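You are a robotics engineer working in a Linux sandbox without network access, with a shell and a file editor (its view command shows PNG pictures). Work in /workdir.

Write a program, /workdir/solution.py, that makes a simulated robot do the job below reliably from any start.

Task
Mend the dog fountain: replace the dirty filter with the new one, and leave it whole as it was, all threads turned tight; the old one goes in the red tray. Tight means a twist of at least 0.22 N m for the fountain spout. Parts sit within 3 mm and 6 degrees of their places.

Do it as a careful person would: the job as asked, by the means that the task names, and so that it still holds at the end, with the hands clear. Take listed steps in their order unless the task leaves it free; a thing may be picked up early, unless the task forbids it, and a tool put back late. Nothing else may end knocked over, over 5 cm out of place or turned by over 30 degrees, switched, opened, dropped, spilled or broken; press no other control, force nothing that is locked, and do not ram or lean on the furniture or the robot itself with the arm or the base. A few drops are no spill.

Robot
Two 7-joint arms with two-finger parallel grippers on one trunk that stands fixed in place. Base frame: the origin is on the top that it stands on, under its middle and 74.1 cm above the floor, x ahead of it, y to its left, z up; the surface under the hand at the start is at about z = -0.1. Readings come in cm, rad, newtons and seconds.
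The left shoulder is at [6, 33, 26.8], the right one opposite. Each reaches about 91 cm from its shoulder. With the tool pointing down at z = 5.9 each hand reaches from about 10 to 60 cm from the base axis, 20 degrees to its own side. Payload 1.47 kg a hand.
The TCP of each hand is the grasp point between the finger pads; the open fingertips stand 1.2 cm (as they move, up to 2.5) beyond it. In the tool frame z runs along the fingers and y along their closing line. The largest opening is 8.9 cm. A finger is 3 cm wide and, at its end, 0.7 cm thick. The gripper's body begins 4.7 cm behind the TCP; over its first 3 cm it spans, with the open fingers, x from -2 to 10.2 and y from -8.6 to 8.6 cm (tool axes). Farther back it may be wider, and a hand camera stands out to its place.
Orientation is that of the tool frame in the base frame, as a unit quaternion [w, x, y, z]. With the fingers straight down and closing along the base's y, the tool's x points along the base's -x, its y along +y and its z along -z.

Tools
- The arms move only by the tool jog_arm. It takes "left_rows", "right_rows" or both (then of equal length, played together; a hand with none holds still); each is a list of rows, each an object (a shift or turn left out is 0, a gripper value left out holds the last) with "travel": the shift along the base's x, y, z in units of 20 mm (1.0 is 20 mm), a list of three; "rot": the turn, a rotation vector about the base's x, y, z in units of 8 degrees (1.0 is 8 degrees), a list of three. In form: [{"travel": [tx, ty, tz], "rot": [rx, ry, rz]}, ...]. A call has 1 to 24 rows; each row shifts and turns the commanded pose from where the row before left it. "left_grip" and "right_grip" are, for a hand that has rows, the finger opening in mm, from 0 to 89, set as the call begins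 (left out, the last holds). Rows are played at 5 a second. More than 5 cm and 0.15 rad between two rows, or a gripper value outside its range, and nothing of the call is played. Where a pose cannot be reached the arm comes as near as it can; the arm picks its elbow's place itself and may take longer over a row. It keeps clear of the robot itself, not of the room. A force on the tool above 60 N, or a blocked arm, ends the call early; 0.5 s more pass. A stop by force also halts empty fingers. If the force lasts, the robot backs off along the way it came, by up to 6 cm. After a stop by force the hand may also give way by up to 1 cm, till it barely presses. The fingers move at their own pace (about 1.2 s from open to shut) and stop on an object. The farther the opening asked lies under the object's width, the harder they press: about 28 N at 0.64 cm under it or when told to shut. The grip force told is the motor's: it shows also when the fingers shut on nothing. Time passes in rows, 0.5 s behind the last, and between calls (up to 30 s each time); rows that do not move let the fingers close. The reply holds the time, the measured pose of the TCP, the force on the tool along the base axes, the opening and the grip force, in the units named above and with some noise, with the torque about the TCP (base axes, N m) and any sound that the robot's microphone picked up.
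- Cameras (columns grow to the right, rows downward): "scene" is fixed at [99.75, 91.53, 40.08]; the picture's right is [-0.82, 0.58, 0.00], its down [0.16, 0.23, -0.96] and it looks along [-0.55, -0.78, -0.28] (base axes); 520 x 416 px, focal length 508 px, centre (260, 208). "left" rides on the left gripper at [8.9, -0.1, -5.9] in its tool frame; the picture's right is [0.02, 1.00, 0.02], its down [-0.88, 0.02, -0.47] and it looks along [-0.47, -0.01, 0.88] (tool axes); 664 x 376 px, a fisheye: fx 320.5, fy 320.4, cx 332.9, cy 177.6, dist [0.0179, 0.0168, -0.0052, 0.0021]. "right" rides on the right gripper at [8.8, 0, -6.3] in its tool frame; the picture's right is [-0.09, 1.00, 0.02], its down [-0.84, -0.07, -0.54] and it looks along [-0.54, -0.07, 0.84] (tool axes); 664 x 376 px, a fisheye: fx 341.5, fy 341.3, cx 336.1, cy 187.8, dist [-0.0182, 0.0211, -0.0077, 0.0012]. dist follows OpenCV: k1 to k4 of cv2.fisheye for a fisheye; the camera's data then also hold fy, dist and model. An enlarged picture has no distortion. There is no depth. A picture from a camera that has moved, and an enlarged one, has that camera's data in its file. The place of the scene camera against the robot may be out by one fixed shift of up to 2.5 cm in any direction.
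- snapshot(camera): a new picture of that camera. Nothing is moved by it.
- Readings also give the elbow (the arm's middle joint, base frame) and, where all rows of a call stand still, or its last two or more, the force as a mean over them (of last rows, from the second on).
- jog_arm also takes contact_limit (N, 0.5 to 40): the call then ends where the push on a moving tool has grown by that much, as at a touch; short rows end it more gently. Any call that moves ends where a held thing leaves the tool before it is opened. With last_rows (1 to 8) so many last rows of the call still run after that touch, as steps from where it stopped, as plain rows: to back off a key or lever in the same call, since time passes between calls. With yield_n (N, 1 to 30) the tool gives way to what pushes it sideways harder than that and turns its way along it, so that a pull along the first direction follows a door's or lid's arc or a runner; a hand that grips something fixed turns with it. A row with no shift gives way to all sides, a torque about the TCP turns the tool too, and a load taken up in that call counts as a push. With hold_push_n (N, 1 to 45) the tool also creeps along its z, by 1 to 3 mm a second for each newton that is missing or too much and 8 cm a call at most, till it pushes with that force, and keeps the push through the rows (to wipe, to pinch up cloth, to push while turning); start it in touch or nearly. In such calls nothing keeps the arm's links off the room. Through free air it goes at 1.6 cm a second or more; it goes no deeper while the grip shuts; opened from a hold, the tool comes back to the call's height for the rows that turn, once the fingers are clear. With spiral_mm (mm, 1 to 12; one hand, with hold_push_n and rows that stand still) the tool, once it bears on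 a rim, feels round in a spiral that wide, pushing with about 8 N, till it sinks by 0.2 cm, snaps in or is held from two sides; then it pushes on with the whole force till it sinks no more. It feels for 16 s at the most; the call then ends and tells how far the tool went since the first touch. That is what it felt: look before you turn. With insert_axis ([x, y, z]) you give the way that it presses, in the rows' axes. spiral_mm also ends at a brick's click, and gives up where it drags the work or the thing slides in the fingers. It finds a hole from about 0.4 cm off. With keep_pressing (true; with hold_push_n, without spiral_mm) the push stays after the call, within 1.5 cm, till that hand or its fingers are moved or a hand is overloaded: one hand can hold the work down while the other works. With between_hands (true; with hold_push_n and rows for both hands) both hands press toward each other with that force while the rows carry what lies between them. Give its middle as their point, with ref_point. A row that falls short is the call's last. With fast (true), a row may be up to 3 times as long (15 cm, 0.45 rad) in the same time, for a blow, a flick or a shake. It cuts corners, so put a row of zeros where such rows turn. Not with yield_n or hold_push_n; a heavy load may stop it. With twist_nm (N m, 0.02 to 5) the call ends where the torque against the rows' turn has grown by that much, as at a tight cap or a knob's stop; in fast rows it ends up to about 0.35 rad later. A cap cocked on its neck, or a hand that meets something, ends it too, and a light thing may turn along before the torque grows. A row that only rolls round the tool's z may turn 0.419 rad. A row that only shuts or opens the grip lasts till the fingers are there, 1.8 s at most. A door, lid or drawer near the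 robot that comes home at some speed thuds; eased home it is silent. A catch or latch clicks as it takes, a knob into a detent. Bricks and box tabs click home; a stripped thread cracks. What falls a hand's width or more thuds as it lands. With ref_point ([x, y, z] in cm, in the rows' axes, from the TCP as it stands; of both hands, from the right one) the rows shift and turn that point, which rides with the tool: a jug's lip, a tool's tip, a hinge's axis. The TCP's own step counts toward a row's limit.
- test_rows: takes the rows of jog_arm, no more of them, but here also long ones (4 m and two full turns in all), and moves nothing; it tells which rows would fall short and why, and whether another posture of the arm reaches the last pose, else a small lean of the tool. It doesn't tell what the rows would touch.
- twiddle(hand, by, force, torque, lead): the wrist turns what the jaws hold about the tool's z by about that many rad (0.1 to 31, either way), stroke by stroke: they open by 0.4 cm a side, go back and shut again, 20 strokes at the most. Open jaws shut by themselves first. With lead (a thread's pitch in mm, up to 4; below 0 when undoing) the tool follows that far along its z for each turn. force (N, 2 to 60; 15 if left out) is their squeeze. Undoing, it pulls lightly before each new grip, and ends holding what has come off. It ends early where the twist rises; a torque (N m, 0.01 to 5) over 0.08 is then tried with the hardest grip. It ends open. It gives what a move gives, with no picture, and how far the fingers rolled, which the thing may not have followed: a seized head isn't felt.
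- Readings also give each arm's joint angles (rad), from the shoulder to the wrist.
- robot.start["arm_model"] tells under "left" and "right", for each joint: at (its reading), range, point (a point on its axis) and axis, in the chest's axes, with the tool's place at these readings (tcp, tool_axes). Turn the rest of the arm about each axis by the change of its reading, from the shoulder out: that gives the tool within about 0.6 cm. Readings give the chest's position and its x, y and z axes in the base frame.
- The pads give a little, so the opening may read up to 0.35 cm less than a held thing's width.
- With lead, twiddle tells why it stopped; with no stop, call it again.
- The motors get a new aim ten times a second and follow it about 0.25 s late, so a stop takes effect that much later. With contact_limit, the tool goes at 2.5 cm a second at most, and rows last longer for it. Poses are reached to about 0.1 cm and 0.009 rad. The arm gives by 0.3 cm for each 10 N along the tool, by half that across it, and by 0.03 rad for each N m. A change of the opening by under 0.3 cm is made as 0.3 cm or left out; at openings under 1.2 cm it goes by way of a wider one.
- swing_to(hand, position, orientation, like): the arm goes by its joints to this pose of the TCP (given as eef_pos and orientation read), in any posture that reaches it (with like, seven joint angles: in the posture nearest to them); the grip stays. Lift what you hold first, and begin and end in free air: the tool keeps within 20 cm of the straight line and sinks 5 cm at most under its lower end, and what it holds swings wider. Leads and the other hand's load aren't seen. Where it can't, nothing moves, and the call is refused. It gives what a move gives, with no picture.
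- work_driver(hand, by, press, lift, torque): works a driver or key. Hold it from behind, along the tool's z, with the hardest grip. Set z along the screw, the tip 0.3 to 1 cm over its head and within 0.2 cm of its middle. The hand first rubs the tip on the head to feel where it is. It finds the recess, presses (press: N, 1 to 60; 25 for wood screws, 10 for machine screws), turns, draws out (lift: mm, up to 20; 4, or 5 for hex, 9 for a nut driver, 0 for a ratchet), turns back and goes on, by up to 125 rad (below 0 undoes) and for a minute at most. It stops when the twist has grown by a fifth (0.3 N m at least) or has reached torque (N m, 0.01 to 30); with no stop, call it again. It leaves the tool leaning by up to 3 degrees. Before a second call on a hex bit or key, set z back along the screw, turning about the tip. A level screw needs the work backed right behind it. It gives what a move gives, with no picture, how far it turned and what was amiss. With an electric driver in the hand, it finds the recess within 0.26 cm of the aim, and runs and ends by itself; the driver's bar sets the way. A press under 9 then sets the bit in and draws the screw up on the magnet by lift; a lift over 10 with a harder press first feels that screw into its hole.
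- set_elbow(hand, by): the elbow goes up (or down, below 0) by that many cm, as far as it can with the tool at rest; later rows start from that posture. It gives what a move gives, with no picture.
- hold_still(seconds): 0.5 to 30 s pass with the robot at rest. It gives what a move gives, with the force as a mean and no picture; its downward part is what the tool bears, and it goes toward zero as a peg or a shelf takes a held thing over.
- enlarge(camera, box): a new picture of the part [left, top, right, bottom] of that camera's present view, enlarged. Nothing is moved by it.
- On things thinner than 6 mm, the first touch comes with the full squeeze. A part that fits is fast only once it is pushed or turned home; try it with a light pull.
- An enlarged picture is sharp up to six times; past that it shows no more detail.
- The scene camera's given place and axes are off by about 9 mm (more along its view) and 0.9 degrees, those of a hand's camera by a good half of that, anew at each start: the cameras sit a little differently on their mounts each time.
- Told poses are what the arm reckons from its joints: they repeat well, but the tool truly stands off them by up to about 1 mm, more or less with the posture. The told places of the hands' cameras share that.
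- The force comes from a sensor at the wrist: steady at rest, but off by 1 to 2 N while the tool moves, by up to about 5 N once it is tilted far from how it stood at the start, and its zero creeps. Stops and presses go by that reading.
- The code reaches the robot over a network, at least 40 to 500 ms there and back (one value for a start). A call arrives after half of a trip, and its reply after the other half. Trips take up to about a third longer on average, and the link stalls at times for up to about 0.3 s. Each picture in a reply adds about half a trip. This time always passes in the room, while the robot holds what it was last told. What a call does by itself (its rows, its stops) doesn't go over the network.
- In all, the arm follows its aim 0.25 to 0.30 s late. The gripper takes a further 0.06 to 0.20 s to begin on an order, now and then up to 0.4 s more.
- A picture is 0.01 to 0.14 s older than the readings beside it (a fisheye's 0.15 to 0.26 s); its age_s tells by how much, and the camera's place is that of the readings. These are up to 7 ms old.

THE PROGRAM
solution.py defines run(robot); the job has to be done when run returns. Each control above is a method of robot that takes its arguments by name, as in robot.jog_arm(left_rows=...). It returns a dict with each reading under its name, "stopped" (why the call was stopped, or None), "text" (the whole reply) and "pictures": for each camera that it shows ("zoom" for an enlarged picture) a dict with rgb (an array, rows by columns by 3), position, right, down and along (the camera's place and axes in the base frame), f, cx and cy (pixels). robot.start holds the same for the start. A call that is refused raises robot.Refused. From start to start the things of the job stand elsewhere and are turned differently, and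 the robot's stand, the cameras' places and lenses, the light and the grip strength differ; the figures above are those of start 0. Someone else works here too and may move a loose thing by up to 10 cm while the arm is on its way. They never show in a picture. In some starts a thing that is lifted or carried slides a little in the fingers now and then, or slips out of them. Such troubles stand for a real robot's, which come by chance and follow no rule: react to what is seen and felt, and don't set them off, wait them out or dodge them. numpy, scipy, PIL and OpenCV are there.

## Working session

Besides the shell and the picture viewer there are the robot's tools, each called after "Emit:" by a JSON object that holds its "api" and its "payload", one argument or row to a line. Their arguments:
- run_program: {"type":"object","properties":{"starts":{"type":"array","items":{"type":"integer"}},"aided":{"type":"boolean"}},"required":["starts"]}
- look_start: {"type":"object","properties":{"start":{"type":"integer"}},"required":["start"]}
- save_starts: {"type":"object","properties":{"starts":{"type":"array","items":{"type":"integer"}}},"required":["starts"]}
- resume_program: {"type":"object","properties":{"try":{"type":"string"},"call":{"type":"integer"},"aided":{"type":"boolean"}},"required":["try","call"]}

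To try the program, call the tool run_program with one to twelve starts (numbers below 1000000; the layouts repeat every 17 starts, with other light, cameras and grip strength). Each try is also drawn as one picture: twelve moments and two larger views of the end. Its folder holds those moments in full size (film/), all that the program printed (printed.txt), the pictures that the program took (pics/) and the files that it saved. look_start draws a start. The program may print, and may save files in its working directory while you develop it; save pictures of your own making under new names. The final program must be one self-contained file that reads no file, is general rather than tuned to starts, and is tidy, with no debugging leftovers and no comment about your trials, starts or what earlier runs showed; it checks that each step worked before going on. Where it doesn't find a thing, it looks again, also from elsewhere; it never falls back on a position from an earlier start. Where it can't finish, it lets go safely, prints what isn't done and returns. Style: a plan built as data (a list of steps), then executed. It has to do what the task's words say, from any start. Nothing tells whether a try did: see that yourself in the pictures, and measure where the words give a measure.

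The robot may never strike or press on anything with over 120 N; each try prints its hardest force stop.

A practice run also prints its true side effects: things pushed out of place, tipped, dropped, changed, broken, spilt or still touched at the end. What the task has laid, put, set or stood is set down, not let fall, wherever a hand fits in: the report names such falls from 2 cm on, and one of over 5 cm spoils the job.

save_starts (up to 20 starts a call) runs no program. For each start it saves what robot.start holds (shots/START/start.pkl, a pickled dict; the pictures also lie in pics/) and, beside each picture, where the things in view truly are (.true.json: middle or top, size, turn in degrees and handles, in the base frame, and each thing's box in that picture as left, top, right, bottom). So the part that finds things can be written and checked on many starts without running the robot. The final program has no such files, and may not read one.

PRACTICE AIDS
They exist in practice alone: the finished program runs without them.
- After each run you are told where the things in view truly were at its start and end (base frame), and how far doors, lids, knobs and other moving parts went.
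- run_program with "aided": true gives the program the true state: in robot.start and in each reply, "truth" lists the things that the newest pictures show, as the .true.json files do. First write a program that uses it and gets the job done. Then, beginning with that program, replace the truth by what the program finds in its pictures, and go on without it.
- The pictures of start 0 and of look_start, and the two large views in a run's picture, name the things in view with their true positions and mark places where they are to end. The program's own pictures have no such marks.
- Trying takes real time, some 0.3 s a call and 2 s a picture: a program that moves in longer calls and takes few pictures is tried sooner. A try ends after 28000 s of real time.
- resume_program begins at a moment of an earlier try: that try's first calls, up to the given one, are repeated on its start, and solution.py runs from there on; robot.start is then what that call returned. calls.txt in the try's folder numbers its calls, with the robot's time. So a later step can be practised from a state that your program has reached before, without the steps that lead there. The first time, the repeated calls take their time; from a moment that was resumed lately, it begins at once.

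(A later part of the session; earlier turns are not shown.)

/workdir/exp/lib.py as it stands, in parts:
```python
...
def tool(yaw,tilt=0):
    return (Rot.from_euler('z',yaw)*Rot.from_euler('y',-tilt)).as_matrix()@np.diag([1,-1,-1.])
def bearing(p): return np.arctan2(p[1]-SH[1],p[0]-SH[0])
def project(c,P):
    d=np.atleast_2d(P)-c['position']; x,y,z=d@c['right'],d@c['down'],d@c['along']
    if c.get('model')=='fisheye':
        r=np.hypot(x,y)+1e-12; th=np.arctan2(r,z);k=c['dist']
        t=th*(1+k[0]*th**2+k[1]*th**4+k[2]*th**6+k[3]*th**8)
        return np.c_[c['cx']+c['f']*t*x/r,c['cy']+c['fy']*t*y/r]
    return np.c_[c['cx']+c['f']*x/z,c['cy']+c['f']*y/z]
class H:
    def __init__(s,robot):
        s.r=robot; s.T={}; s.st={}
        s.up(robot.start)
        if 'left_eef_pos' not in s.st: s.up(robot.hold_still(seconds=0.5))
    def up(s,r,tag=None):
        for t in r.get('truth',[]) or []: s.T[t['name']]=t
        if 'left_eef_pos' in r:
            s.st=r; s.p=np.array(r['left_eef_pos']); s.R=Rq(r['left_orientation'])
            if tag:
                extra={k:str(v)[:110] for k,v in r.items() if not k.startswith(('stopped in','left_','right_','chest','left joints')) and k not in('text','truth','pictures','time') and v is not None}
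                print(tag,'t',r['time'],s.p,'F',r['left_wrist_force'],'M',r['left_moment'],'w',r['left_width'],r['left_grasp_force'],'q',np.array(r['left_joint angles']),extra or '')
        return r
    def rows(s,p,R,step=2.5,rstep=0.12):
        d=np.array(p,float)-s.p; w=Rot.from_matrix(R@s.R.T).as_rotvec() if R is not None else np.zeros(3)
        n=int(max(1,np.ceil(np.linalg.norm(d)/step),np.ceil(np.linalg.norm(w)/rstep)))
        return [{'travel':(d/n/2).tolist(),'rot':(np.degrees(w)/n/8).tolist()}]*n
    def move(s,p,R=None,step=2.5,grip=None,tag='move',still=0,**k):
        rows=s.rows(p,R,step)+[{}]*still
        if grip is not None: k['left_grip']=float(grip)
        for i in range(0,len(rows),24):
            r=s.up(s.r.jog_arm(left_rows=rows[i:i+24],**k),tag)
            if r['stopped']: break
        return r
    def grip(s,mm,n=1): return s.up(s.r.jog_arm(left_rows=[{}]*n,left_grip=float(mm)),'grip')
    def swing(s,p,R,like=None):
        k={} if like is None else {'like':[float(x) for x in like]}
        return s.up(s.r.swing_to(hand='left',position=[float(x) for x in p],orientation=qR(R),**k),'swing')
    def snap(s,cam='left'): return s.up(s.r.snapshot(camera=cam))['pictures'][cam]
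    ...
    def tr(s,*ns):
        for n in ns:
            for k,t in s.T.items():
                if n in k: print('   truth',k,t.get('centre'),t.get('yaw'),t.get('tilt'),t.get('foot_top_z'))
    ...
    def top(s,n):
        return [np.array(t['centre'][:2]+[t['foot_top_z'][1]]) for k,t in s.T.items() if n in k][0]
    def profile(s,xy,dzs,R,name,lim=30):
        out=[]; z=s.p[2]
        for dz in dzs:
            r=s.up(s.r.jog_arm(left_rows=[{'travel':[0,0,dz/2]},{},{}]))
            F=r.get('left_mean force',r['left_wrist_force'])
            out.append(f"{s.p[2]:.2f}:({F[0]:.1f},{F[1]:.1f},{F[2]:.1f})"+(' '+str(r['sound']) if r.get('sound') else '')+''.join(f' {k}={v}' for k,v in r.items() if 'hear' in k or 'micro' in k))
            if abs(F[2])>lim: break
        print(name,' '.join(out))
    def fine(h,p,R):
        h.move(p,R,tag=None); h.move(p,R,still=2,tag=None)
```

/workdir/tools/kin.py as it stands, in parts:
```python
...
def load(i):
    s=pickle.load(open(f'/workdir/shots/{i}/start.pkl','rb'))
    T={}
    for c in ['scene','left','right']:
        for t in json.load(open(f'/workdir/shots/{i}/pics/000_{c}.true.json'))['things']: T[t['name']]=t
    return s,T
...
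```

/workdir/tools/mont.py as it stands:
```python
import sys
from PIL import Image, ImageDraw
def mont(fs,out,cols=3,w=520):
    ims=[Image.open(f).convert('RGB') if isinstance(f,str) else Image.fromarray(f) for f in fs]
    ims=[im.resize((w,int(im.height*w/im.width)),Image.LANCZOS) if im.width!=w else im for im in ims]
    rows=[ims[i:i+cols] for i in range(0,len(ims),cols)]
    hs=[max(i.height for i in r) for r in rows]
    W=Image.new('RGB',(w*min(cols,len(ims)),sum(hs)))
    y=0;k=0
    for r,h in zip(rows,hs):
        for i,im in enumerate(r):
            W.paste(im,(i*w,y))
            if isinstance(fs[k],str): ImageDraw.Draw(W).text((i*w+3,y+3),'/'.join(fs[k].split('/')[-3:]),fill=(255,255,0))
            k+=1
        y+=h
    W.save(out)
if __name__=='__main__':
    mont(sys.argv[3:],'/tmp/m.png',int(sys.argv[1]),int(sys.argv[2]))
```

Emit:
{"api": "run_program", "payload": {
  "starts": [0,6],
  "aided": true
}}

```text
start 0: the program ran to its end; ended at 61 s after 49 calls; force stops 0; side effects: none; picture: runs/012_start0/film.png
truly, at the start (base frame, cm): fountain bowl middle [57.9, 28.3, 5.9], turned -166.0 degrees; new filter middle [83.3, 19.3, 2.0], turned -120.0 degrees; filter cage middle [57.9, 28.3, 5.7], turned -166.0 degrees; drinking dish middle [57.9, 28.3, 8.9], turned -166.0 degrees; fountain spout middle [57.9, 28.3, 11.7], turned -113.0 degrees; dirty filter middle [57.9, 28.3, 5.4], turned -166.0 degrees; fountain scrap top [17.2, 13.4, 0.3], turned -168.0 degrees; dog fountain leaflet middle [54.2, 1.8, 13.2], turned -171.0 degrees; red tray middle [17.2, 13.4, 1.6], turned -168.0 degrees; yellow t-shirt middle [61.4, -24.2, 3.1], its own corners (two of the hem, then the upper outer ends) [[60.5, -16.3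, 0.1], [61.8, -23.5, 0.1], [51.9, -29.7, 0.0], [68.8, -18.3, 0.0]], the middle of its top edge [59.7, -32.7, 0.4], 20% lying open
truly, at the end (base frame, cm): fountain bowl middle [57.9, 28.3, 5.9], turned -166.0 degrees; new filter middle [83.3, 19.3, 2.0], turned -120.0 degrees; filter cage middle [57.9, 28.3, 5.7], turned -166.0 degrees; drinking dish middle [57.9, 28.3, 8.9], turned -166.0 degrees; fountain spout middle [57.9, 28.3, 11.7], turned -113.0 degrees; dirty filter middle [57.9, 28.3, 5.4], turned -166.0 degrees; fountain scrap top [17.2, 13.4, 0.3], turned -168.0 degrees; dog fountain leaflet middle [54.2, 1.8, 13.2], turned -171.0 degrees; red tray middle [17.2, 13.4, 1.6], turned -168.0 degrees; yellow t-shirt middle [61.4, -24.2, 3.1], its own corners (two of the hem, then the upper outer ends) [[60.5, -16.3, 0.1], [61.8, -23.5, 0.1], [51.9, -29.7, 0.0], [68.8, -18.3, 0.0]], the middle of its top edge [59.7, -32.7, 0.4], 20% lying open; green parts tray middle [89.5, 17.2, 0.5], turned -177.0 degrees
swing t 3.8 [57.89 28.29 32.94] F [-0.4, 0.1, 0.1] M [0.0, -0.03, 0.01] w 8.89 0.0 q [ 0.03  0.15  0.07  1.57 -0.01  1.43  0.01]

start 6: the program ran to its end; ended at 57 s after 49 calls; force stops 0; side effects: none; picture: runs/012_start6/film.png
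truly, at the start (base frame, cm): fountain bowl middle [49.9, 18.2, 6.8], turned 130.0 degrees; new filter middle [86.8, 1.9, 2.2], turned 102.0 degrees; filter cage middle [49.9, 18.2, 6.4], turned 130.0 degrees; drinking dish middle [49.9, 18.2, 10.1], turned 130.0 degrees; fountain spout middle [49.9, 18.2, 13.0], turned 130.0 degrees; dirty filter middle [49.9, 18.2, 6.1], turned 130.0 degrees; fountain scrap top [14.1, 11.0, 0.4], turned 172.0 degrees; dog fountain leaflet middle [52.0, -12.7, 13.2], turned 177.0 degrees
truly, at the end (base frame, cm): fountain bowl middle [49.9, 18.2, 6.8], turned 130.0 degrees; new filter middle [86.8, 1.9, 2.2], turned 102.0 degrees; filter cage middle [49.9, 18.2, 6.4], turned 130.0 degrees; drinking dish middle [49.9, 18.2, 10.1], turned 130.0 degrees; fountain spout middle [49.9, 18.2, 13.0], turned 130.0 degrees; dirty filter middle [49.9, 18.2, 6.1], turned 130.0 degrees; fountain scrap top [14.1, 11.0, 0.4], turned 172.0 degrees; dog fountain leaflet middle [52.0, -12.7, 13.2], turned 177.0 degrees; red tray middle [14.1, 11.0, 1.8], turned 172.0 degrees
swing t 3.9 [49.85 18.16 34.46] F [0.0, -0.1, 0.1] M [0.0, 0.0, 0.0] w 8.88 0.2 q [ 0.47 -0.05 -0.14  1.76 -0.01  1.43  0.01]
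```

```bash
cd /workdir; ls runs/012_start0; cat > /tmp/c.py <<'E'
import sys; sys.path[:0]=['/workdir/exp','/workdir/tools']
from lib import *
from scipy.optimize import least_squares
from mont import mont
for st in (0,6):
    D,T=pickle.load(open(f'runs/012_start{st}/cal.pkl','rb'))
    sp=np.array(T['fountain spout']['centre'][:2]+[T['fountain spout']['foot_top_z'][1]])
    U=[]
    for d in D:
        z=d['z']; im=z['rgb'].astype(np.float32); u=project(z,sp)[0]; k=z['f']/np.dot(sp-z['position'],z['along'])
        g=im[...,0]+im[...,1]
        dog=cv2.GaussianBlur(g,(0,0),0.35*k)-cv2.GaussianBlur(g,(0,0),0.15*k)
        Y,X=np.indices(g.shape); dog[np.hypot(X-u[0],Y-u[1])>1.5*k]=0
        y,x=np.unravel_index(dog.argmax(),g.shape); r=np.hypot(X-x,Y-y)
        th=(np.median(g[r<0.1*k])+np.median(g[(r>0.4*k)&(r<0.5*k)]))/2
        m=(g<th)&(r<0.45*k); U.append([X[m].mean(),Y[m].mean()])
        d['rad']=2*X[m].std()/k
    print('dot r',np.array([d['rad'] for d in D]), 'cam in tool',np.array([d['R'].T@(d['z']['position']-d['p']) for d in D]).std(0))
    def fix(c,R,x):
        c=dict(c); A=np.array([c['right'],c['down'],c['along']]).T
        c['position']=c['position']+A@x[:3]; A=A@Rot.from_rotvec(x[3:6]).as_matrix()
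        c['right'],c['down'],c['along']=A.T; return c
    for idx in (range(12),[0,1,2,3,7,9],[0,2,3,7,9,10]):
        def f(x):
            o=[]
            for i in idx:
                d,u=D[i],U[i]
                c=fix(d['z'],d['R'],x); k=c['f']/np.dot(x[6:]-c['position'],c['along'])
                o+=list((project(c,x[6:])[0]-u)/k)
            return np.r_[np.array(o)/0.02,x[:3]/0.4,x[3:6]/0.008]
        r=least_squares(f,np.r_[np.zeros(6),sp])
        print(r.x[:3],np.degrees(r.x[3:6]),r.x[6:],sp,'res mm',r.fun[:-6]*0.2,'sd',np.sqrt(np.diag(np.linalg.inv(r.jac.T@r.jac)))[6:])
        if len(idx)==12: pickle.dump((r.x,[fix(d['z'],d['R'],r.x) for d in D],[fix(d['s'],d['R'],r.x) for d in D],T),open(f'/tmp/cal{st}.pkl','wb'))
E
python3 /tmp/c.py
```

```text
cal.pkl
calls.txt
film
film.png
pics
printed.txt
solution.py
dot r [0.28 0.28 0.28 0.27 0.27 0.28 0.28 0.28 0.28 0.28 0.28 0.28] cam in tool [0.02 0.02 0.02]
[-0.16 -0.16 -0.32] [-0.1  -0.02 -0.01] [57.97 28.4  13.05] [57.9 28.3 13. ] res mm [-0.08 -0.14 -0.04 -0.07  0.06  0.1   0.04 -0.03  0.05 -0.14  0.28  0.25 -0.1   0.09  0.18 -0.16  0.02  0.02 -0.45 -0.09  0.01  0.1   0.04  0.07] sd [0.01 0.01 0.04]
[-0.14 -0.15 -0.3 ] [-0.01 -0.06  0.04] [57.97 28.38 13.03] [57.9 28.3 13. ] res mm [ 0.05  0.01  0.   -0.    0.19  0.11  0.01 -0.13  0.07  0.01 -0.33  0.  ] sd [0.01 0.01 0.05]
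[-0.13 -0.16 -0.34] [-0.06 -0.11  0.17] [57.97 28.38 13.04] [57.9 28.3 13. ] res mm [ 0.03 -0.    0.18  0.1   0.01 -0.14  0.07  0.01 -0.32 -0.01  0.03  0.03] sd [0.01 0.01 0.05]
dot r [0.33 0.34 0.34 0.34 0.33 0.33 0.33 0.34 0.34 0.34 0.34 0.33] cam in tool [0.01 0.02 0.02]
[-0.1   0.11  0.93] [-0.3   0.21 -0.41] [49.94 18.19 14.57] [49.9 18.2 14.5] res mm [ 0.2   0.07  0.01 -0.01  0.1   0.03 -0.19  0.07  0.02 -0.03  0.01  0.03 -0.07 -0.08  0.08 -0.09 -0.01  0.06  0.12 -0.05 -0.2  -0.05 -0.08  0.05] sd [0.01 0.01 0.04]
[-0.11  0.1   0.91] [-0.37  0.28 -0.39] [49.93 18.19 14.58] [49.9 18.2 14.5] res mm [ 0.04  0.03 -0.07  0.02  0.09  0.06 -0.15  0.05 -0.01 -0.12  0.1  -0.03] sd [0.01 0.01 0.05]
[-0.11  0.13  0.99] [-0.26  0.29 -0.42] [49.93 18.19 14.57] [49.9 18.2 14.5] res mm [ 0.09  0.06  0.11  0.08 -0.13  0.06 -0.02 -0.1   0.07  0.   -0.12 -0.09] sd [0.01 0.01 0.05]
```

```bash
cd /workdir; cat > /tmp/g.py <<'E'
import sys; sys.path[:0]=['/workdir/exp','/workdir/tools']
from lib import *
import json
from PIL import Image
from scipy import ndimage as ni
def fix(c,x):
    c=dict(c); A=np.array([c['right'],c['down'],c['along']]).T
    c['position']=c['position']+A@x[:3]; A=A@Rot.from_rotvec(x[3:6]).as_matrix()
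    c['right'],c['down'],c['along']=A.T; return c
def pic(f,x):
    c={k:(np.array(v) if isinstance(v,list) else v) for k,v in json.load(open(f+'.json')).items()}
    c['rgb']=np.array(Image.open(f+'.png').convert('RGB')); return fix(c,x)
def hough(cs,ax,rs,zs,n=8,q=40):
    a=np.linspace(0,2*np.pi,72,endpoint=False)
    Rr,Z,A=np.meshgrid(rs,zs,a,indexing='ij')
    P=np.c_[(ax[0]+Rr*np.cos(A)).ravel(),(ax[1]+Rr*np.sin(A)).ravel(),Z.ravel()]
    S=0
    for c in cs:
        im=cv2.GaussianBlur(c['rgb'].astype(np.float32),(0,0),1.0)
        g=np.sqrt((cv2.Sobel(im,-1,1,0)**2+cv2.Sobel(im,-1,0,1)**2).sum(2))**0.5
        u=project(c,P); v=ni.map_coordinates(g,[u[:,1],u[:,0]],order=1).reshape(Rr.shape)
        S=S+v.mean(2)/len(cs)
    m=(S==ni.maximum_filter(S,(5,15)))
    o=sorted([(S[i,j],rs[i],zs[j]) for i,j in zip(*np.nonzero(m))])[::-1][:n]
    print('  '.join(f'r{r:.2f} z{z:.2f} ({s:.1f})' for s,r,z in o))
for st in (0,6):
    x,Z,S,T=pickle.load(open(f'/tmp/cal{st}.pkl','rb'))
    hough(S,x[6:],np.arange(5,12,0.04),np.arange(0,11,0.05),10)
    hough(Z,x[6:],np.arange(0.2,2,0.02),np.arange(7,15,0.04),10)
x,Z,S,T=pickle.load(open(f'/tmp/cal0.pkl','rb'))
P=lambda *n:[pic('runs/005_start0/pics/'+k,x) for k in n]
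ax=[57.95,28.45]
print('dish');hough(P('038_left','040_left','042_zoom','045_left'),ax,np.arange(0.2,2,0.02),np.arange(7,13,0.04))
print('filter');hough(P('083_left','085_left','086_zoom','090_left'),ax,np.arange(0.2,4,0.02),np.arange(0,13,0.04))
print('empty');hough(P('093_left','105_left','106_zoom','090_left','085_left'),ax,np.arange(2.5,10.5,0.04),np.arange(-0.5,7,0.04))
E
python3 /tmp/g.py
```

```text
r9.84 z5.60 (17.4)  r6.36 z8.85 (15.7)  r9.44 z5.55 (14.4)  r9.40 z6.30 (13.6)  r10.08 z1.80 (8.8)  r9.56 z2.75 (7.6)  r6.48 z10.75 (7.3)  r7.64 z8.90 (6.7)  r9.60 z0.00 (6.4)  r8.44 z2.15 (6.4)
r0.28 z13.04 (16.2)  r1.50 z12.28 (10.1)  r1.32 z12.76 (9.7)  r1.50 z10.40 (6.6)  r0.22 z14.08 (4.8)  r0.20 z7.80 (4.2)  r0.34 z14.72 (4.1)  r0.24 z11.92 (4.0)  r0.40 z8.20 (3.9)  r0.58 z8.56 (3.8)
r11.12 z6.50 (13.7)  r7.16 z10.20 (13.6)  r10.64 z6.50 (11.3)  r10.48 z7.30 (10.8)  r9.36 z4.85 (5.5)  r11.52 z0.05 (5.0)  r11.32 z0.70 (5.0)  r7.20 z7.30 (4.9)  r11.20 z2.15 (4.9)  r6.88 z0.00 (4.9)
r0.32 z14.56 (17.8)  r1.50 z14.24 (10.0)  r1.70 z13.72 (9.9)  r1.70 z11.64 (5.2)  r0.24 z13.80 (4.8)  r0.20 z13.36 (4.3)  r0.44 z13.52 (3.9)  r1.40 z10.44 (3.6)  r0.54 z12.60 (3.5)  r1.62 z10.28 (3.5)
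dish
r0.48 z11.80 (13.8)  r0.54 z10.08 (13.0)  r0.32 z12.00 (10.8)  r0.50 z11.08 (9.5)  r0.20 z9.04 (9.3)  r1.32 z10.08 (9.3)  r0.44 z8.68 (8.3)  r0.66 z9.04 (7.9)
filter
r2.30 z7.04 (12.0)  r0.54 z7.08 (11.6)  r3.38 z3.52 (9.1)  r2.26 z4.08 (9.1)  r2.22 z3.68 (8.8)  r0.28 z6.56 (8.5)  r0.44 z0.96 (8.5)  r0.20 z6.08 (8.0)
empty
r9.78 z5.78 (14.9)  r9.38 z5.78 (11.1)  r9.34 z6.34 (10.8)  r3.38 z3.58 (9.9)  r8.22 z0.86 (9.2)  r3.38 z0.62 (7.0)  r3.66 z2.14 (6.4)  r3.74 z2.54 (6.4)
```

```bash
cd /workdir; python3 - <<'E'
s=open('exp/lib.py').read()
s=s.replace("def __init__(s,robot):\n        s.r=robot;","def __init__(s,robot,n='left'):\n        s.n=n; s.r=robot;")
for k in ('eef_pos','orientation','wrist_force','moment','width','grasp_force','joint angles','grip','mean force'):
    s=s.replace(f"'left_{k}'",f"s.n+'_{k}'")
s=s.replace("left_rows=rows[i:i+24],**k","**{s.n+'_rows':rows[i:i+24]},**k").replace("left_rows=[{}]*n,left_grip=float(mm)","**{s.n+'_rows':[{}]*n,s.n+'_grip':float(mm)}").replace("hand='left',position","hand=s.n,position")
open('exp/lib.py','w').write(s)
E
cat > exp/e8.py <<'E'
def run(robot):
    h=H(robot); g=H(robot,'right'); sc=robot.start['pictures']['scene']
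    sp=h.top('spout'); b=bearing(sp); R=tool(b); B=h.T['fountain bowl']; s=B['size'][0]/21; z0=B['foot_top_z'][0]
    h.swing(sp+[0,0,20],R,[-b,0.2,0,1.8,0,1.2,0])
    g.move([g.p[0],g.p[1]-5,40])
    a=np.arctan2(sp[1]+33,sp[0]-6); u=np.array([np.cos(a),np.sin(a),0])
    Rr=tool(a,np.radians(15))@Rot.from_euler('z',np.pi/2).as_matrix()
    rim=np.array([sp[0],sp[1],z0+6.15*s])-u*10.28*s-0.6*Rr[:,2]
    g.swing(rim-Rr[:,2]*34-u*8,Rr,[a,0,0,1.7,0,1.3,-1.5])
    h.move(sp+[0,0,10],tool(a),grip=45)
    g.move(rim-Rr[:,2]*28,Rr,grip=25); g.snap('right')
    g.move(rim-Rr[:,2]*5,Rr); g.snap('right')
    g.move(rim,Rr,step=0.5,contact_limit=5); g.grip(0); g.snap('right'); h.snap('scene'); h.tr('bowl')
    R1=tool(a-np.radians(60))
    h.fine(sp+[0,0,0.2],R1); h.grip(0); h.snap('scene');h.snap()
    def turn(deg,n=1):
        out=[]
        for i in range(n):
            r=h.up(robot.jog_arm(left_rows=[{'rot':[0,0,deg/8],'travel':[0,0,0.2*deg/360/2]},{},{}]))
            out.append(f"{r['left_moment'][2]}/{np.cross(u,r['right_mean force'])[2]*0.103*s:.2f}/{r['left_width']}"+''.join(f' {k}={v}' for k,v in r.items() if v and not k.startswith(('left','right','chest','t','pic'))))
        h.snap(); print('turn',deg,' '.join(out),h.p,r['left_wrist_force'],[(n,h.T[n]['yaw']) for n in ('fountain spout','fountain bowl','drinking dish')])
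    turn(1.5,12); turn(10,10); h.snap('scene'); turn(-10,10); turn(-2,5); turn(-1.5,8);turn(-1.5,8);turn(-3,10); turn(3,10)
E
cat exp/lib.py exp/e8.py > solution.py
```

```text
(no output)
```

Emit:
{"api": "run_program", "payload": {
  "starts": [8],
  "aided": true
}}

```text
start 8: the program ran to its end; ended at 116 s after 99 calls; force stops 0; side effects: fountain bowl is still touched; fountain spout is still touched; picture: runs/013_start8/film.png
truly, at the start (base frame, cm): fountain bowl middle [47.4, 16.2, 5.4], turned -163.0 degrees; new filter middle [89.8, 10.8, 1.5], turned -14.0 degrees; filter cage middle [47.4, 16.2, 5.1], turned -163.0 degrees; drinking dish middle [47.4, 16.2, 8.3], turned -163.0 degrees; fountain spout middle [47.4, 16.2, 10.8], turned -163.0 degrees; dirty filter middle [47.4, 16.2, 4.8], turned -163.0 degrees; fountain scrap top [21.4, 5.8, -0.2], turned 154.0 degrees; dog fountain leaflet middle [55.6, -10.4, 12.7], turned -179.0 degrees; red tray middle [21.4, 5.8, 1.2], turned 154.0 degrees
truly, at the end (base frame, cm): fountain bowl middle [47.4, 16.0, 5.4], turned -163.0 degrees; new filter middle [89.8, 10.8, 1.5], turned -14.0 degrees; filter cage middle [47.4, 16.0, 5.1], turned -164.0 degrees; drinking dish middle [47.4, 16.0, 8.3], turned -164.0 degrees; fountain spout middle [47.4, 16.0, 10.8], turned -162.0 degrees; dirty filter middle [47.4, 16.0, 4.8], turned -163.0 degrees; fountain scrap top [21.4, 5.8, -0.2], turned 154.0 degrees; red tray middle [21.4, 5.8, 1.2], turned 154.0 degrees; dog fountain leaflet middle [55.6, -10.4, 12.7], turned -179.0 degrees
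1.3] M [-0.29, 0.23, -0.04] w 0.61 27.5 q [-1.1  -1.03  1.83  2.06  1.37  0.94  0.74] {"right joints allow a turn about the tool's z of": '[0.349, -4.538]'}
   truth fountain bowl [47.3, 16.1, 5.4] -163.0 0 [-0.6, 11.4]
grip t 26.5 [47.42 16.08 12.39] F [-0.6, -2.2, 0.7] M [-0.12, 0.04, 0.0] w 2.95 28.3 q [ 0.25  0.07  0.14  2.28 -0.01  0.79  0.22] 
turn 1.5 -0.04/0.24/2.95 -0.08/0.23/2.95 -0.02/0.23/2.95 -0.05/0.23/2.95 -0.01/0.24/2.95 -0.01/0.23/2.95 -0.02/0.23/2.95 -0.02/0.23/2.95 0.0/0.23/2.95 0.01/0.23/2.95 0.0/0.23/2.95 0.0/0.23/2.95 [47.43 16.1  12.4 ] [-1.4, -2.1, 0.5] [('fountain spout', -146.0), ('fountain bowl', -163.0), ('drinking dish', -163.0)]
turn 10 0.01/0.22/2.95 0.01/0.22/2.95 0.01/0.21/2.95 0.0/0.20/2.95 0.0/0.19/2.95 -0.02/0.17/2.95 -0.02/0.14/2.95 0.0/0.12/2.95 -0.02/0.10/2.95 -0.01/0.09/2.95 [47.35 16.12 12.46] [-2.1, -1.2, 0.7] [('fountain spout', -46.0), ('fountain bowl', -164.0), ('drinking dish', -163.0)]
turn -10 0.0/0.08/2.95 0.0/0.08/2.95 0.0/0.08/2.95 -0.02/0.08/2.95 -0.02/0.07/2.95 0.0/0.06/2.95 0.01/0.07/2.95 -0.01/0.08/2.95 -0.01/0.09/2.95 -0.01/0.09/2.95 [47.43 16.08 12.41] [1.0, -4.1, -0.1] [('fountain spout', -146.0), ('fountain bowl', -163.0), ('drinking dish', -163.0)]
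turn -2 -0.01/0.10/2.95 -0.01/0.11/2.95 0.0/0.12/2.95 0.01/0.14/2.95 0.04/0.15/2.95 [47.41 16.07 12.41] [1.3, -3.3, -0.1] [('fountain spout', -156.0), ('fountain bowl', -163.0), ('drinking dish', -163.0)]
turn -1.5 0.06/0.15/2.95 0.03/0.16/2.95 0.05/0.17/2.95 0.01/0.17/2.95 0.12/0.18/2.95 0.06/0.20/2.95 0.16/0.21/2.95 0.12/0.22/2.95 [47.4  16.07 12.4 ] [0.5, -3.6, 0.6] [('fountain spout', -168.0), ('fountain bowl', -163.0), ('drinking dish', -164.0)]
turn -1.5 0.13/0.23/2.95 0.19/0.23/2.99 0.15/0.24/2.99 0.08/0.24/2.99 0.11/0.24/2.95 0.1/0.24/2.95 0.12/0.24/2.95 0.05/0.24/2.95 [47.48 16.05 12.4 ] [1.5, -3.1, -0.5] [('fountain spout', -168.0), ('fountain bowl', -163.0), ('drinking dish', -164.0)]
turn -3 0.07/0.24/2.92 0.06/0.23/2.95 0.35/0.25/2.95 0.26/0.25/2.95 0.38/0.26/2.95 0.37/0.28/2.95 0.21/0.28/2.95 0.24/0.28/2.95 0.21/0.27/2.99 0.19/0.27/2.95 [47.4  16.14 12.39] [-1.3, -3.1, 0.5] [('fountain spout', -174.0), ('fountain bowl', -164.0), ('drinking dish', -165.0)]
turn 3 -0.19/0.13/2.99 -0.15/0.11/2.95 -0.17/0.08/2.95 -0.16/0.07/2.95 0.01/0.07/2.92 -0.25/0.05/2.95 -0.34/0.02/2.95 -0.13/0.01/2.95 -0.14/-0.01/2.95 -0.08/-0.03/2.95 [47.29 16.12 12.38] [-1.7, -2.3, 0.4] [('fountain spout', -162.0), ('fountain bowl', -163.0), ('drinking dish', -164.0)]
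```

```bash
cd /workdir; d=$(ls -d runs/* | tail -1); head -12 $d/printed.txt | cut -c1-260;  python3 tools/mont.py 3 520 $(ls $d/pics/*scene.png | tail -n 3) $(ls $d/pics/*right.png | tail -n 3)
```

```text
swing t 3.8 [47.37 16.19 32.21] F [-0.1, 0.0, 0.2] M [-0.01, -0.01, -0.01] w 8.89 0.0 q [ 0.3  -0.11  0.08  1.9   0.01  1.36 -0.01] 
move t 5.2 [38.9  -9.98 39.96] F [0.1, -0.1, -0.3] M [0.01, 0.01, 0.01] w 8.89 0.0 q [ 0.59 -0.23  0.01  1.79  0.01  1.58 -2.53] {"right joints allow a turn about the tool's z of": '[5.76, -0.524]'}
swing t 9.7 [30.31 -4.15 38.56] F [-0.2, 0.3, 0.3] M [-0.04, -0.01, -0.01] w 8.89 0.2 q [-0.76 -1.19  0.73  2.07  0.97  1.85  0.72] 
move t 12.6 [47.41 16.22 22.24] F [0.1, 0.1, 0.5] M [0.0, 0.01, -0.01] w 4.46 0.0 q [ 0.24 -0.07  0.14  2.14  0.01  1.07  1.25] 
move t 14.2 [36.44  3.2  32.69] F [-0.1, 0.0, -0.2] M [0.01, -0.02, 0.0] w 2.45 0.1 q [-0.92 -1.16  1.02  1.97  1.14  1.69  0.78] {"right joints allow a turn about the tool's z of": '[0.175, -4.363]'}
move t 16.9 [40.22  7.74 10.59] F [-0.1, -0.1, 0.1] M [0.0, -0.01, 0.0] w 2.45 0.0 q [-0.99 -1.05  1.65  2.11  1.35  1.06  0.75] {"right joints allow a turn about the tool's z of": '[0.175, -4.538]'}
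move t 19.8 [41.11  8.7   5.82] F [0.0, -0.3, 0.0] M [0.03, 0.0, 0.0] w 2.45 0.1 q [-1.1  -1.02  1.83  2.07  1.39  0.92  0.73] {"right joints allow a turn about the tool's z of": '[0.349, -4.538]'}
grip t 21.2 [41.1   8.81  5.81] F [-1.2, 2.6, 1.3] M [-0.29, 0.23, -0.04] w 0.61 27.5 q [-1.1  -1.03  1.83  2.06  1.37  0.94  0.74] {"right joints allow a turn about the tool's z of": '[0.349, -4.538]'}
   truth fountain bowl [47.3, 16.1, 5.4] -163.0 0 [-0.6, 11.4]
grip t 26.5 [47.42 16.08 12.39] F [-0.6, -2.2, 0.7] M [-0.12, 0.04, 0.0] w 2.95 28.3 q [ 0.25  0.07  0.14  2.28 -0.01  0.79  0.22] 
turn 1.5 -0.04/0.24/2.95 -0.08/0.23/2.95 -0.02/0.23/2.95 -0.05/0.23/2.95 -0.01/0.24/2.95 -0.01/0.23/2.95 -0.02/0.23/2.95 -0.02/0.23/2.95 0.0/0.23/2.95 0.01/0.23/2.95 0.0/0.23/2.95 0.0/0.23/2.95 [47.43 16.1  12.4 ] [-1.4, -2.1, 0.5] [('fountain spout', -146.0),
turn 10 0.01/0.22/2.95 0.01/0.22/2.95 0.01/0.21/2.95 0.0/0.20/2.95 0.0/0.19/2.95 -0.02/0.17/2.95 -0.02/0.14/2.95 0.0/0.12/2.95 -0.02/0.10/2.95 -0.01/0.09/2.95 [47.35 16.12 12.46] [-2.1, -1.2, 0.7] [('fountain spout', -46.0), ('fountain bowl', -164.0), ('drinki
```

View /tmp/m.png

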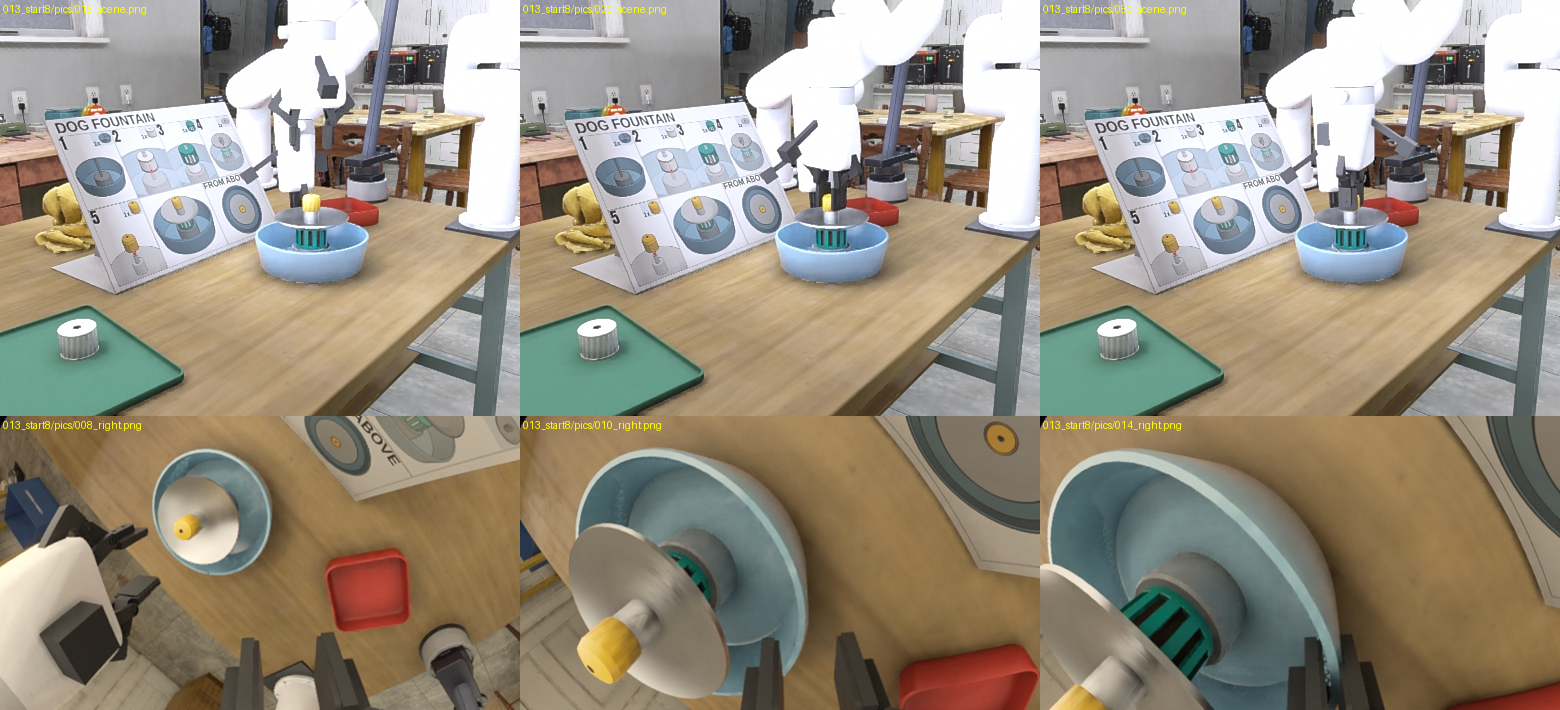

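```bash
cd /workdir; python3 - <<'E'
s=open('exp/e8.py').read()
s=s.replace("1.3,-1.5]","1.3,1.57]").replace("; g.snap('right')","")
s=s[:s.index("    R1=")]+'''    R1=tool(a+np.radians(60))
    h.fine(sp+[0,0,0.2],R1); h.grip(0)
    def rel():
        h.snap(); return (h.T['fountain spout']['yaw']-h.T['fountain bowl']['yaw']+180)%360-180
    def turn(deg,n=1):
        out=[]
        for i in range(n):
            r=h.up(robot.jog_arm(left_rows=[{'rot':[0,0,deg/8]}]))
            ms=[r['left_moment'][2]]+[robot.hold_still(seconds=0.5)['left_moment'][2] for _ in range(3)]
            out.append(f"{np.round(np.array(ms)*100).astype(int)}{r['left_width']}"+''.join(f' {k}={v}' for k,v in r.items() if v and not k.startswith(('left','right','chest','t','pic'))))
        print('turn',deg,' '.join(out),rel())
    for i in range(14): turn(-2,2)
    h.grip(40)
    for tq in (0.3,0.6,1.5):
        r=h.up(robot.twiddle(hand='left',by=0.7,force=60,torque=tq,lead=2),'twiddle'); print(rel())
        h.move(h.p,R1,tag=None)
'''
open('exp/e9.py','w').write(s)
E
cat exp/lib.py exp/e9.py > solution.py
```

```text
(no output)
```

Emit:
{"api": "run_program", "payload": {
  "starts": [2,5,6],
  "aided": true
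}}

```text
start 2: the program ran to its end; ended at 216 s after 148 calls; force stops 0; side effects: fountain bowl is still touched; picture: runs/014_start2/film.png
truly, at the start (base frame, cm): fountain bowl middle [45.6, 24.5, 5.9], turned -167.0 degrees; new filter middle [81.6, 3.1, 1.9], turned 139.0 degrees; filter cage middle [45.6, 24.5, 5.6], turned -167.0 degrees; drinking dish middle [45.6, 24.5, 8.9], turned -167.0 degrees; fountain spout middle [45.6, 24.5, 11.5], turned -167.0 degrees; dirty filter middle [45.6, 24.5, 5.3], turned -167.0 degrees; fountain scrap top [17.7, 9.3, 0.2], turned -177.0 degrees; dog fountain leaflet middle [48.5, -7.3, 13.0], turned -178.0 degrees; red tray middle [17.7, 9.3, 1.6], turned -177.0 degrees; yellow t-shirt middle [56.2, -31.4, 3.0], its own corners (two of the hem, then the upper outer ends) [[55.5, -23.5, -0.1], [56.5, -30.7, -0.1], [46.5, -36.6, -0.1], [63.7, -25.7, -0.1]], the middle of its top edge [54.2, -39.8, 0.3], 20% lying open
truly, at the end (base frame, cm): fountain bowl middle [45.3, 24.2, 5.9], turned -166.0 degrees; new filter middle [81.6, 3.1, 1.9], turned 139.0 degrees; filter cage middle [45.3, 24.2, 5.6], turned -166.0 degrees; drinking dish middle [45.3, 24.2, 8.9], turned -166.0 degrees; fountain spout middle [45.3, 24.2, 11.5], turned -177.0 degrees; dirty filter middle [45.3, 24.2, 5.3], turned -166.0 degrees; fountain scrap top [17.7, 9.3, 0.2], turned -177.0 degrees; red tray middle [17.7, 9.3, 1.6], turned -177.0 degrees; dog fountain leaflet middle [48.5, -7.3, 13.0], turned -178.0 degrees; play board middle [61.8, 3.1, -20.8], turned -178.0 degrees; green parts tray middle [84.3, 6.5, 0.4], turned -156.0 degrees
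M [-0.04, 0.02, 0.0] w 4.56 0.0 q [ 0.05 -0.21  0.15  2.26  0.03  1.09  1.16] 
move t 16.1 [35.84 10.29 33.41] F [0.2, 0.0, 0.1] M [-0.01, 0.03, 0.02] w 2.51 0.0 q [ 0.9  -0.05  0.07  1.88  0.01  1.05  1.57] {"right joints allow a turn about the tool's z of": '[1.396, -4.538]'}
move t 18.9 [39.07 15.21 11.06] F [0.2, 0.2, 0.1] M [-0.02, 0.02, 0.01] w 2.51 0.0 q [ 0.9   0.37  0.07  2.01 -0.05  0.5   1.61] {"right joints allow a turn about the tool's z of": '[2.094, -5.236]'}
move t 21.7 [39.86 16.18  6.23] F [0.2, 0.0, 0.2] M [-0.01, 0.02, 0.0] w 2.51 0.0 q [ 0.91  0.5   0.06  1.97 -0.06  0.41  1.61] {"right joints allow a turn about the tool's z of": '[2.094, -5.411]'}
grip t 23.4 [39.96 16.25  6.35] F [2.1, 2.1, 0.6] M [-0.24, 0.26, -0.09] w 0.92 28.0 q [ 0.92  0.5   0.05  1.96 -0.07  0.43  1.62] {"right joints allow a turn about the tool's z of": '[2.094, -5.411]'}
   truth fountain bowl [45.5, 24.4, 5.9] -167.0 0 [-0.2, 12.1]
grip t 29.6 [45.43 24.4  13.01] F [-5.2, -2.1, 2.2] M [0.01, 0.14, 0.0] w 3.0 28.3 q [-0.03 -0.07  0.24  2.42  0.02  0.79  2.2 ] 
turn -2 [17  1  2  4]3.0 [19 14  8  5]3.0 -4.0
turn -2 [23 27 27 17]3.0 [28 29 18 20]3.0 -6.0
turn -2 [41 34 24 22]3.0 [49 35 32 28]3.0 -9.0
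turn -2 [32 24 22 12]3.05 [32 25 15 19]3.05 -9.0
turn -2 [29 22 10  9]3.05 [26 20 18  8]3.08 -9.0
turn -2 [28 13  8  9]3.08 [14  7  1  8]3.08 -9.0
turn -2 [14 10 -2  4]3.05 [13  1 -6 -2]3.05 -9.0
turn -2 [15  1  8 -9]3.05 [ 14   6  -6 -15]3.0 -9.0
turn -2 [16 12 -6  2]3.0 [24 22 17 -2]3.0 -9.0
turn -2 [42 32 23 31]3.0 [50 22 36 31]3.0 -10.0
turn -2 [36 21 29 13]3.05 [32 16 24 10]3.05 -10.0
turn -2 [35 30  9 20]3.05 [33 29 22 14]3.05 -10.0
turn -2 [26 14 10  9]3.05 [28 24  8  7]3.08 -10.0
turn -2 [23 16  9  8]3.08 [16  4  0  8]3.08 -10.0
grip t 179.5 [45.6  24.56 13.05] F [0.1, -0.1, 0.0] M [0.01, 0.03, 0.0] w 3.97 0.1 q [ 0.01 -0.07  0.2   2.43  0.02  0.79  1.23] 
twiddle t 193.7 [45.52 24.56 13.04] F [0.1, -0.2, 0.0] M [0.02, 0.02, 0.01] w 4.59 0.1 q [ 0.02 -0.07  0.19  2.43  0.02  0.79  1.05] {'stopped': 'the twist at the wrist rose to the torque asked for', 'fingers rolled': '0.017', 'strokes': '2'}
-11.0
twiddle t 204.3 [45.4  24.44 13.04] F [0.4, -0.1, 0.3] M [0.02, 0.06, 0.0] w 4.59 0.0 q [ 0.01 -0.08  0.2   2.43  0.02  0.79  1.51] {'fingers rolled': '0.698', 'strokes': '1'}
-11.0
twiddle t 213.6 [45.32 24.37 13.07] F [0.1, -0.3, 0.1] M [0.04, 0.02, 0.0] w 4.59 0.0 q [ 0.01 -0.08  0.2   2.43  0.03  0.79  1.51] {'fingers rolled': '0.698', 'strokes': '1'}
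-11.0

start 5: the program ran to its end; ended at 181 s after 148 calls; force stops 0; side effects: fountain bowl is still touched; picture: runs/014_start5/film.png
truly, at the start (base frame, cm): fountain bowl middle [53.7, 23.5, 6.6], turned 160.0 degrees; new filter middle [81.8, 10.1, 2.2], turned 150.0 degrees; filter cage middle [53.7, 23.5, 6.3], turned 160.0 degrees; drinking dish middle [53.7, 23.5, 9.8], turned 160.0 degrees; fountain spout middle [53.7, 23.5, 12.7], turned 160.0 degrees; dirty filter middle [53.7, 23.5, 6.0], turned 160.0 degrees; fountain scrap top [17.9, 14.0, 0.4], turned 161.0 degrees; dog fountain leaflet middle [46.1, -8.2, 13.2], turned 175.0 degrees; red tray middle [17.9, 14.0, 1.6], turned 161.0 degrees; yellow t-shirt middle [55.6, -30.4, 3.2], its own corners (two of the hem, then the upper outer ends) [[55.9, -22.5, 0.1], [56.1, -29.7, 0.1], [45.4, -34.4, 0.1], [63.8, -25.6, 0.1]], the middle of its top edge [52.7, -38.5, 0.5], 20% lying open
truly, at the end (base frame, cm): fountain bowl middle [53.6, 23.2, 6.6], turned 160.0 degrees; new filter middle [81.8, 10.1, 2.2], turned 150.0 degrees; filter cage middle [53.6, 23.2, 6.3], turned 158.0 degrees; drinking dish middle [53.6, 23.2, 9.8], turned 157.0 degrees; fountain spout middle [53.6, 23.2, 12.7], turned 154.0 degrees; dirty filter middle [53.6, 23.2, 6.0], turned 160.0 degrees; fountain scrap top [17.9, 14.0, 0.4], turned 161.0 degrees; dog fountain leaflet middle [46.1, -8.2, 13.2], turned 175.0 degrees; red tray middle [17.9, 14.0, 1.6], turned 161.0 degrees; green parts tray middle [87.2, 11.0, 0.6], turned -178.0 degrees
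.04, 0.0] w 4.56 0.0 q [ 0.33  0.05 -0.13  1.94  0.    1.15  1.06] 
move t 14.6 [42.03  9.67 34.11] F [-0.1, 0.1, 0.4] M [-0.01, 0.0, 0.0] w 2.49 0.1 q [ 0.78  0.06  0.1   1.73 -0.    1.09  1.57] {"right joints allow a turn about the tool's z of": '[1.396, -4.538]'}
move t 17.3 [45.98 14.35 11.82] F [0.0, 0.1, 0.4] M [-0.01, 0.01, 0.0] w 2.49 0.0 q [ 0.85  0.46  0.02  1.85 -0.02  0.58  1.59] {"right joints allow a turn about the tool's z of": '[2.094, -5.236]'}
move t 19.9 [46.6  15.21  6.85] F [-0.1, 0.2, 0.1] M [-0.02, -0.02, -0.01] w 2.49 0.1 q [ 0.85  0.57  0.02  1.82 -0.02  0.49  1.59] {"right joints allow a turn about the tool's z of": '[2.094, -5.236]'}
grip t 21.4 [46.65 15.27  6.95] F [1.9, 2.5, 1.0] M [-0.3, 0.25, 0.02] w 0.95 28.0 q [ 0.85  0.58  0.02  1.8  -0.02  0.51  1.59] {"right joints allow a turn about the tool's z of": '[2.094, -5.236]'}
   truth fountain bowl [53.6, 23.3, 6.6] 160.0 0 [0.0, 13.3]
grip t 26.4 [53.53 23.4  14.39] F [-3.3, -0.4, 0.7] M [-0.11, 0.08, 0.02] w 3.28 28.2 q [ 0.36  0.16 -0.17  2.1   0.04  0.89  2.09] 
turn -2 [36 32 17 26]3.28 [35 23 30 15]3.28 -1.0
turn -2 [33 33 29 24]3.28 [34 23 29 19]3.33 -2.0
turn -2 [27 30 18 12]3.33 [24 26 13 22]3.33 -2.0
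turn -2 [26 24 11  6]3.33 [24 15 11  1]3.33 -2.0
turn -2 [18  6  4  3]3.28 [18  4  7  4]3.28 -2.0
turn -2 [11  5  5  7]3.28 [  9   2 -15 -13]3.28 -2.0
turn -2 [31 21  7 10]3.28 [43 11  7 17]3.25 -2.0
turn -2 [48 35 16 25]3.25 [54 40 44 34]3.25 -3.0
turn -2 [48 26 30 30]3.25 [50 32 21 19]3.28 -4.0
turn -2 [37 28 17 13]3.28 [35 30 27 13]3.28 -5.0
turn -2 [33 27 24 22]3.33 [23  8 21 22]3.33 -5.0
turn -2 [26 22 19  5]3.33 [26 17 17  7]3.33 -5.0
turn -2 [21 14 13  9]3.33 [17  9  0  5]3.28 -5.0
turn -2 [ 9 17  4 -2]3.28 [ 15   3  -5 -15]3.25 -5.0
grip t 146.3 [53.65 23.49 14.41] F [0.2, 0.2, 0.0] M [-0.03, 0.04, 0.0] w 3.95 0.0 q [ 0.28  0.15 -0.09  2.11  0.02  0.88  1.13] 
twiddle t 160.4 [53.63 23.46 14.42] F [0.5, 0.3, -0.1] M [-0.04, 0.08, 0.01] w 4.84 0.1 q [ 0.28  0.15 -0.08  2.11  0.02  0.88  1.04] {'stopped': 'the twist at the wrist rose to the torque asked for', 'fingers rolled': '0.017', 'strokes': '2'}
-5.0
twiddle t 170.7 [53.58 23.39 14.36] F [0.3, 0.3, 0.0] M [-0.05, 0.06, 0.01] w 4.87 0.1 q [ 0.3   0.15 -0.1   2.11  0.02  0.88  1.4 ] {'fingers rolled': '0.698', 'strokes': '1'}
-6.0
twiddle t 179.2 [53.56 23.36 14.43] F [0.2, 0.2, -0.2] M [-0.03, 0.04, 0.0] w 4.87 0.1 q [ 0.29  0.15 -0.1   2.11  0.02  0.88  1.41] {'fingers rolled': '0.698', 'strokes': '1'}
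-6.0

start 6: the program ran to its end; ended at 213 s after 148 calls; force stops 0; side effects: fountain bowl is still touched; picture: runs/014_start6/film.png
truly, at the start (base frame, cm): fountain bowl middle [49.9, 18.2, 6.8], turned 130.0 degrees; new filter middle [86.8, 1.9, 2.2], turned 102.0 degrees; filter cage middle [49.9, 18.2, 6.4], turned 130.0 degrees; drinking dish middle [49.9, 18.2, 10.1], turned 130.0 degrees; fountain spout middle [49.9, 18.2, 13.0], turned 130.0 degrees; dirty filter middle [49.9, 18.2, 6.1], turned 130.0 degrees; fountain scrap top [14.1, 11.0, 0.4], turned 172.0 degrees; dog fountain leaflet middle [52.0, -12.7, 13.2], turned 177.0 degrees
truly, at the end (base frame, cm): fountain bowl middle [50.0, 17.8, 6.8], turned 128.0 degrees; new filter middle [86.8, 1.9, 2.2], turned 102.0 degrees; filter cage middle [50.0, 17.8, 6.4], turned 126.0 degrees; drinking dish middle [50.0, 17.9, 10.0], turned 123.0 degrees; fountain spout middle [50.0, 17.8, 13.0], turned 109.0 degrees; dirty filter middle [50.0, 17.8, 6.1], turned 128.0 degrees; fountain scrap top [14.1, 11.0, 0.4], turned 172.0 degrees; dog fountain leaflet middle [52.0, -12.7, 13.2], turned 177.0 degrees; red tray middle [14.1, 11.0, 1.8], turned 172.0 degrees; play board middle [65.4, -3.0, -20.7], turned 178.0 degrees
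[37.99  4.27 34.16] F [0.5, 0.3, 0.5] M [-0.09, 0.1, -0.01] w 2.48 0.0 q [ 0.8  -0.17  0.06  1.98  0.01  1.07  1.56] {"right joints allow a turn about the tool's z of": '[1.571, -4.712]'}
move t 18.3 [41.77  8.77 11.8 ] F [0.4, 0.2, 0.5] M [-0.07, 0.07, -0.02] w 2.48 0.1 q [ 0.78  0.26  0.08  2.15 -0.04  0.47  1.6 ] {"right joints allow a turn about the tool's z of": '[1.571, -5.411]'}
move t 21.1 [42.66  9.78  7.04] F [0.5, -0.3, 0.0] M [0.0, 0.09, -0.01] w 2.48 0.0 q [ 0.79  0.39  0.07  2.12 -0.06  0.37  1.61] {"right joints allow a turn about the tool's z of": '[2.269, -5.411]'}
grip t 22.7 [42.6   9.78  7.06] F [0.0, 2.2, 1.3] M [-0.23, 0.38, 0.24] w 0.68 28.0 q [ 0.8   0.39  0.07  2.11 -0.07  0.39  1.61] {"right joints allow a turn about the tool's z of": '[2.269, -5.411]'}
   truth fountain bowl [50.0, 17.9, 6.8] 129.0 0 [-0.1, 13.6]
grip t 28.6 [49.87 18.25 14.7 ] F [2.1, 0.7, 0.1] M [0.01, -0.35, -0.05] w 3.36 27.8 q [ 0.38  0.07 -0.06  2.2   0.01  0.86  2.22] 
turn -2 [35 15  3  8]3.36 [21 11 17 -1]3.36 -3.0
turn -2 [45 56 18 36]3.36 [62 52 53 26]3.36 -7.0
turn -2 [65 37 69 28]3.36 [74 61 35 40]3.36 -8.0
turn -2 [67 52 26 39]3.4 [62 24 42 14]3.4 -9.0
turn -2 [62 55 16  7]3.4 [57 58 20 48]3.4 -10.0
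turn -2 [69 52 40 28]3.4 [47 50 27 30]3.4 -10.0
turn -2 [34 32 36 33]3.4 [54 54 39 46]3.4 -10.0
turn -2 [52 52 42 40]3.36 [47 18 42 54]3.36 -11.0
turn -2 [35 26 21 34]3.36 [61 61 32 49]3.36 -11.0
turn -2 [72 53 42 62]3.36 [103  91  39  73]3.36 -12.0
turn -2 [98 61 90 42]3.36 [ 87 114  49  80]3.36 -14.0
turn -2 [72 75 71 43]3.36 [85 75 41 39]3.36 -14.0
turn -2 [68 70 38 32]3.36 [82 78 72 71]3.4 -15.0
turn -2 [52 36 50 38]3.4 [76 53 18 19]3.4 -15.0
grip t 170.6 [49.74 18.13 14.65] F [-0.2, -1.7, -0.1] M [-0.04, -0.05, -0.04] w 4.04 0.7 q [ 0.34  0.07 -0.01  2.2   0.01  0.86  1.25] 
twiddle t 184.0 [49.98 17.96 14.78] F [0.0, 0.1, 0.2] M [-0.03, -0.01, -0.02] w 5.12 0.0 q [ 0.34  0.08 -0.01  2.19  0.01  0.86  1.23] {'stopped': 'the twist at the wrist rose to the torque asked for', 'fingers rolled': '0.017', 'strokes': '2'}
-15.0
twiddle t 201.6 [50.02 18.01 14.8 ] F [-0.3, -0.1, 0.4] M [0.02, -0.03, 0.0] w 5.12 0.1 q [ 0.36  0.08 -0.03  2.19  0.01  0.87  2.07] {'stopped': 'the twist at the wrist rose to the torque asked for', 'fingers rolled': '0.017', 'strokes': '2'}
-14.0
twiddle t 210.4 [50.24 17.97 14.83] F [-0.2, 0.1, 0.1] M [-0.02, -0.05, -0.01] w 5.08 0.1 q [ 0.33  0.09 -0.01  2.18  0.    0.87  1.53] {'fingers rolled': '0.698', 'strokes': '1'}
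-19.0
```

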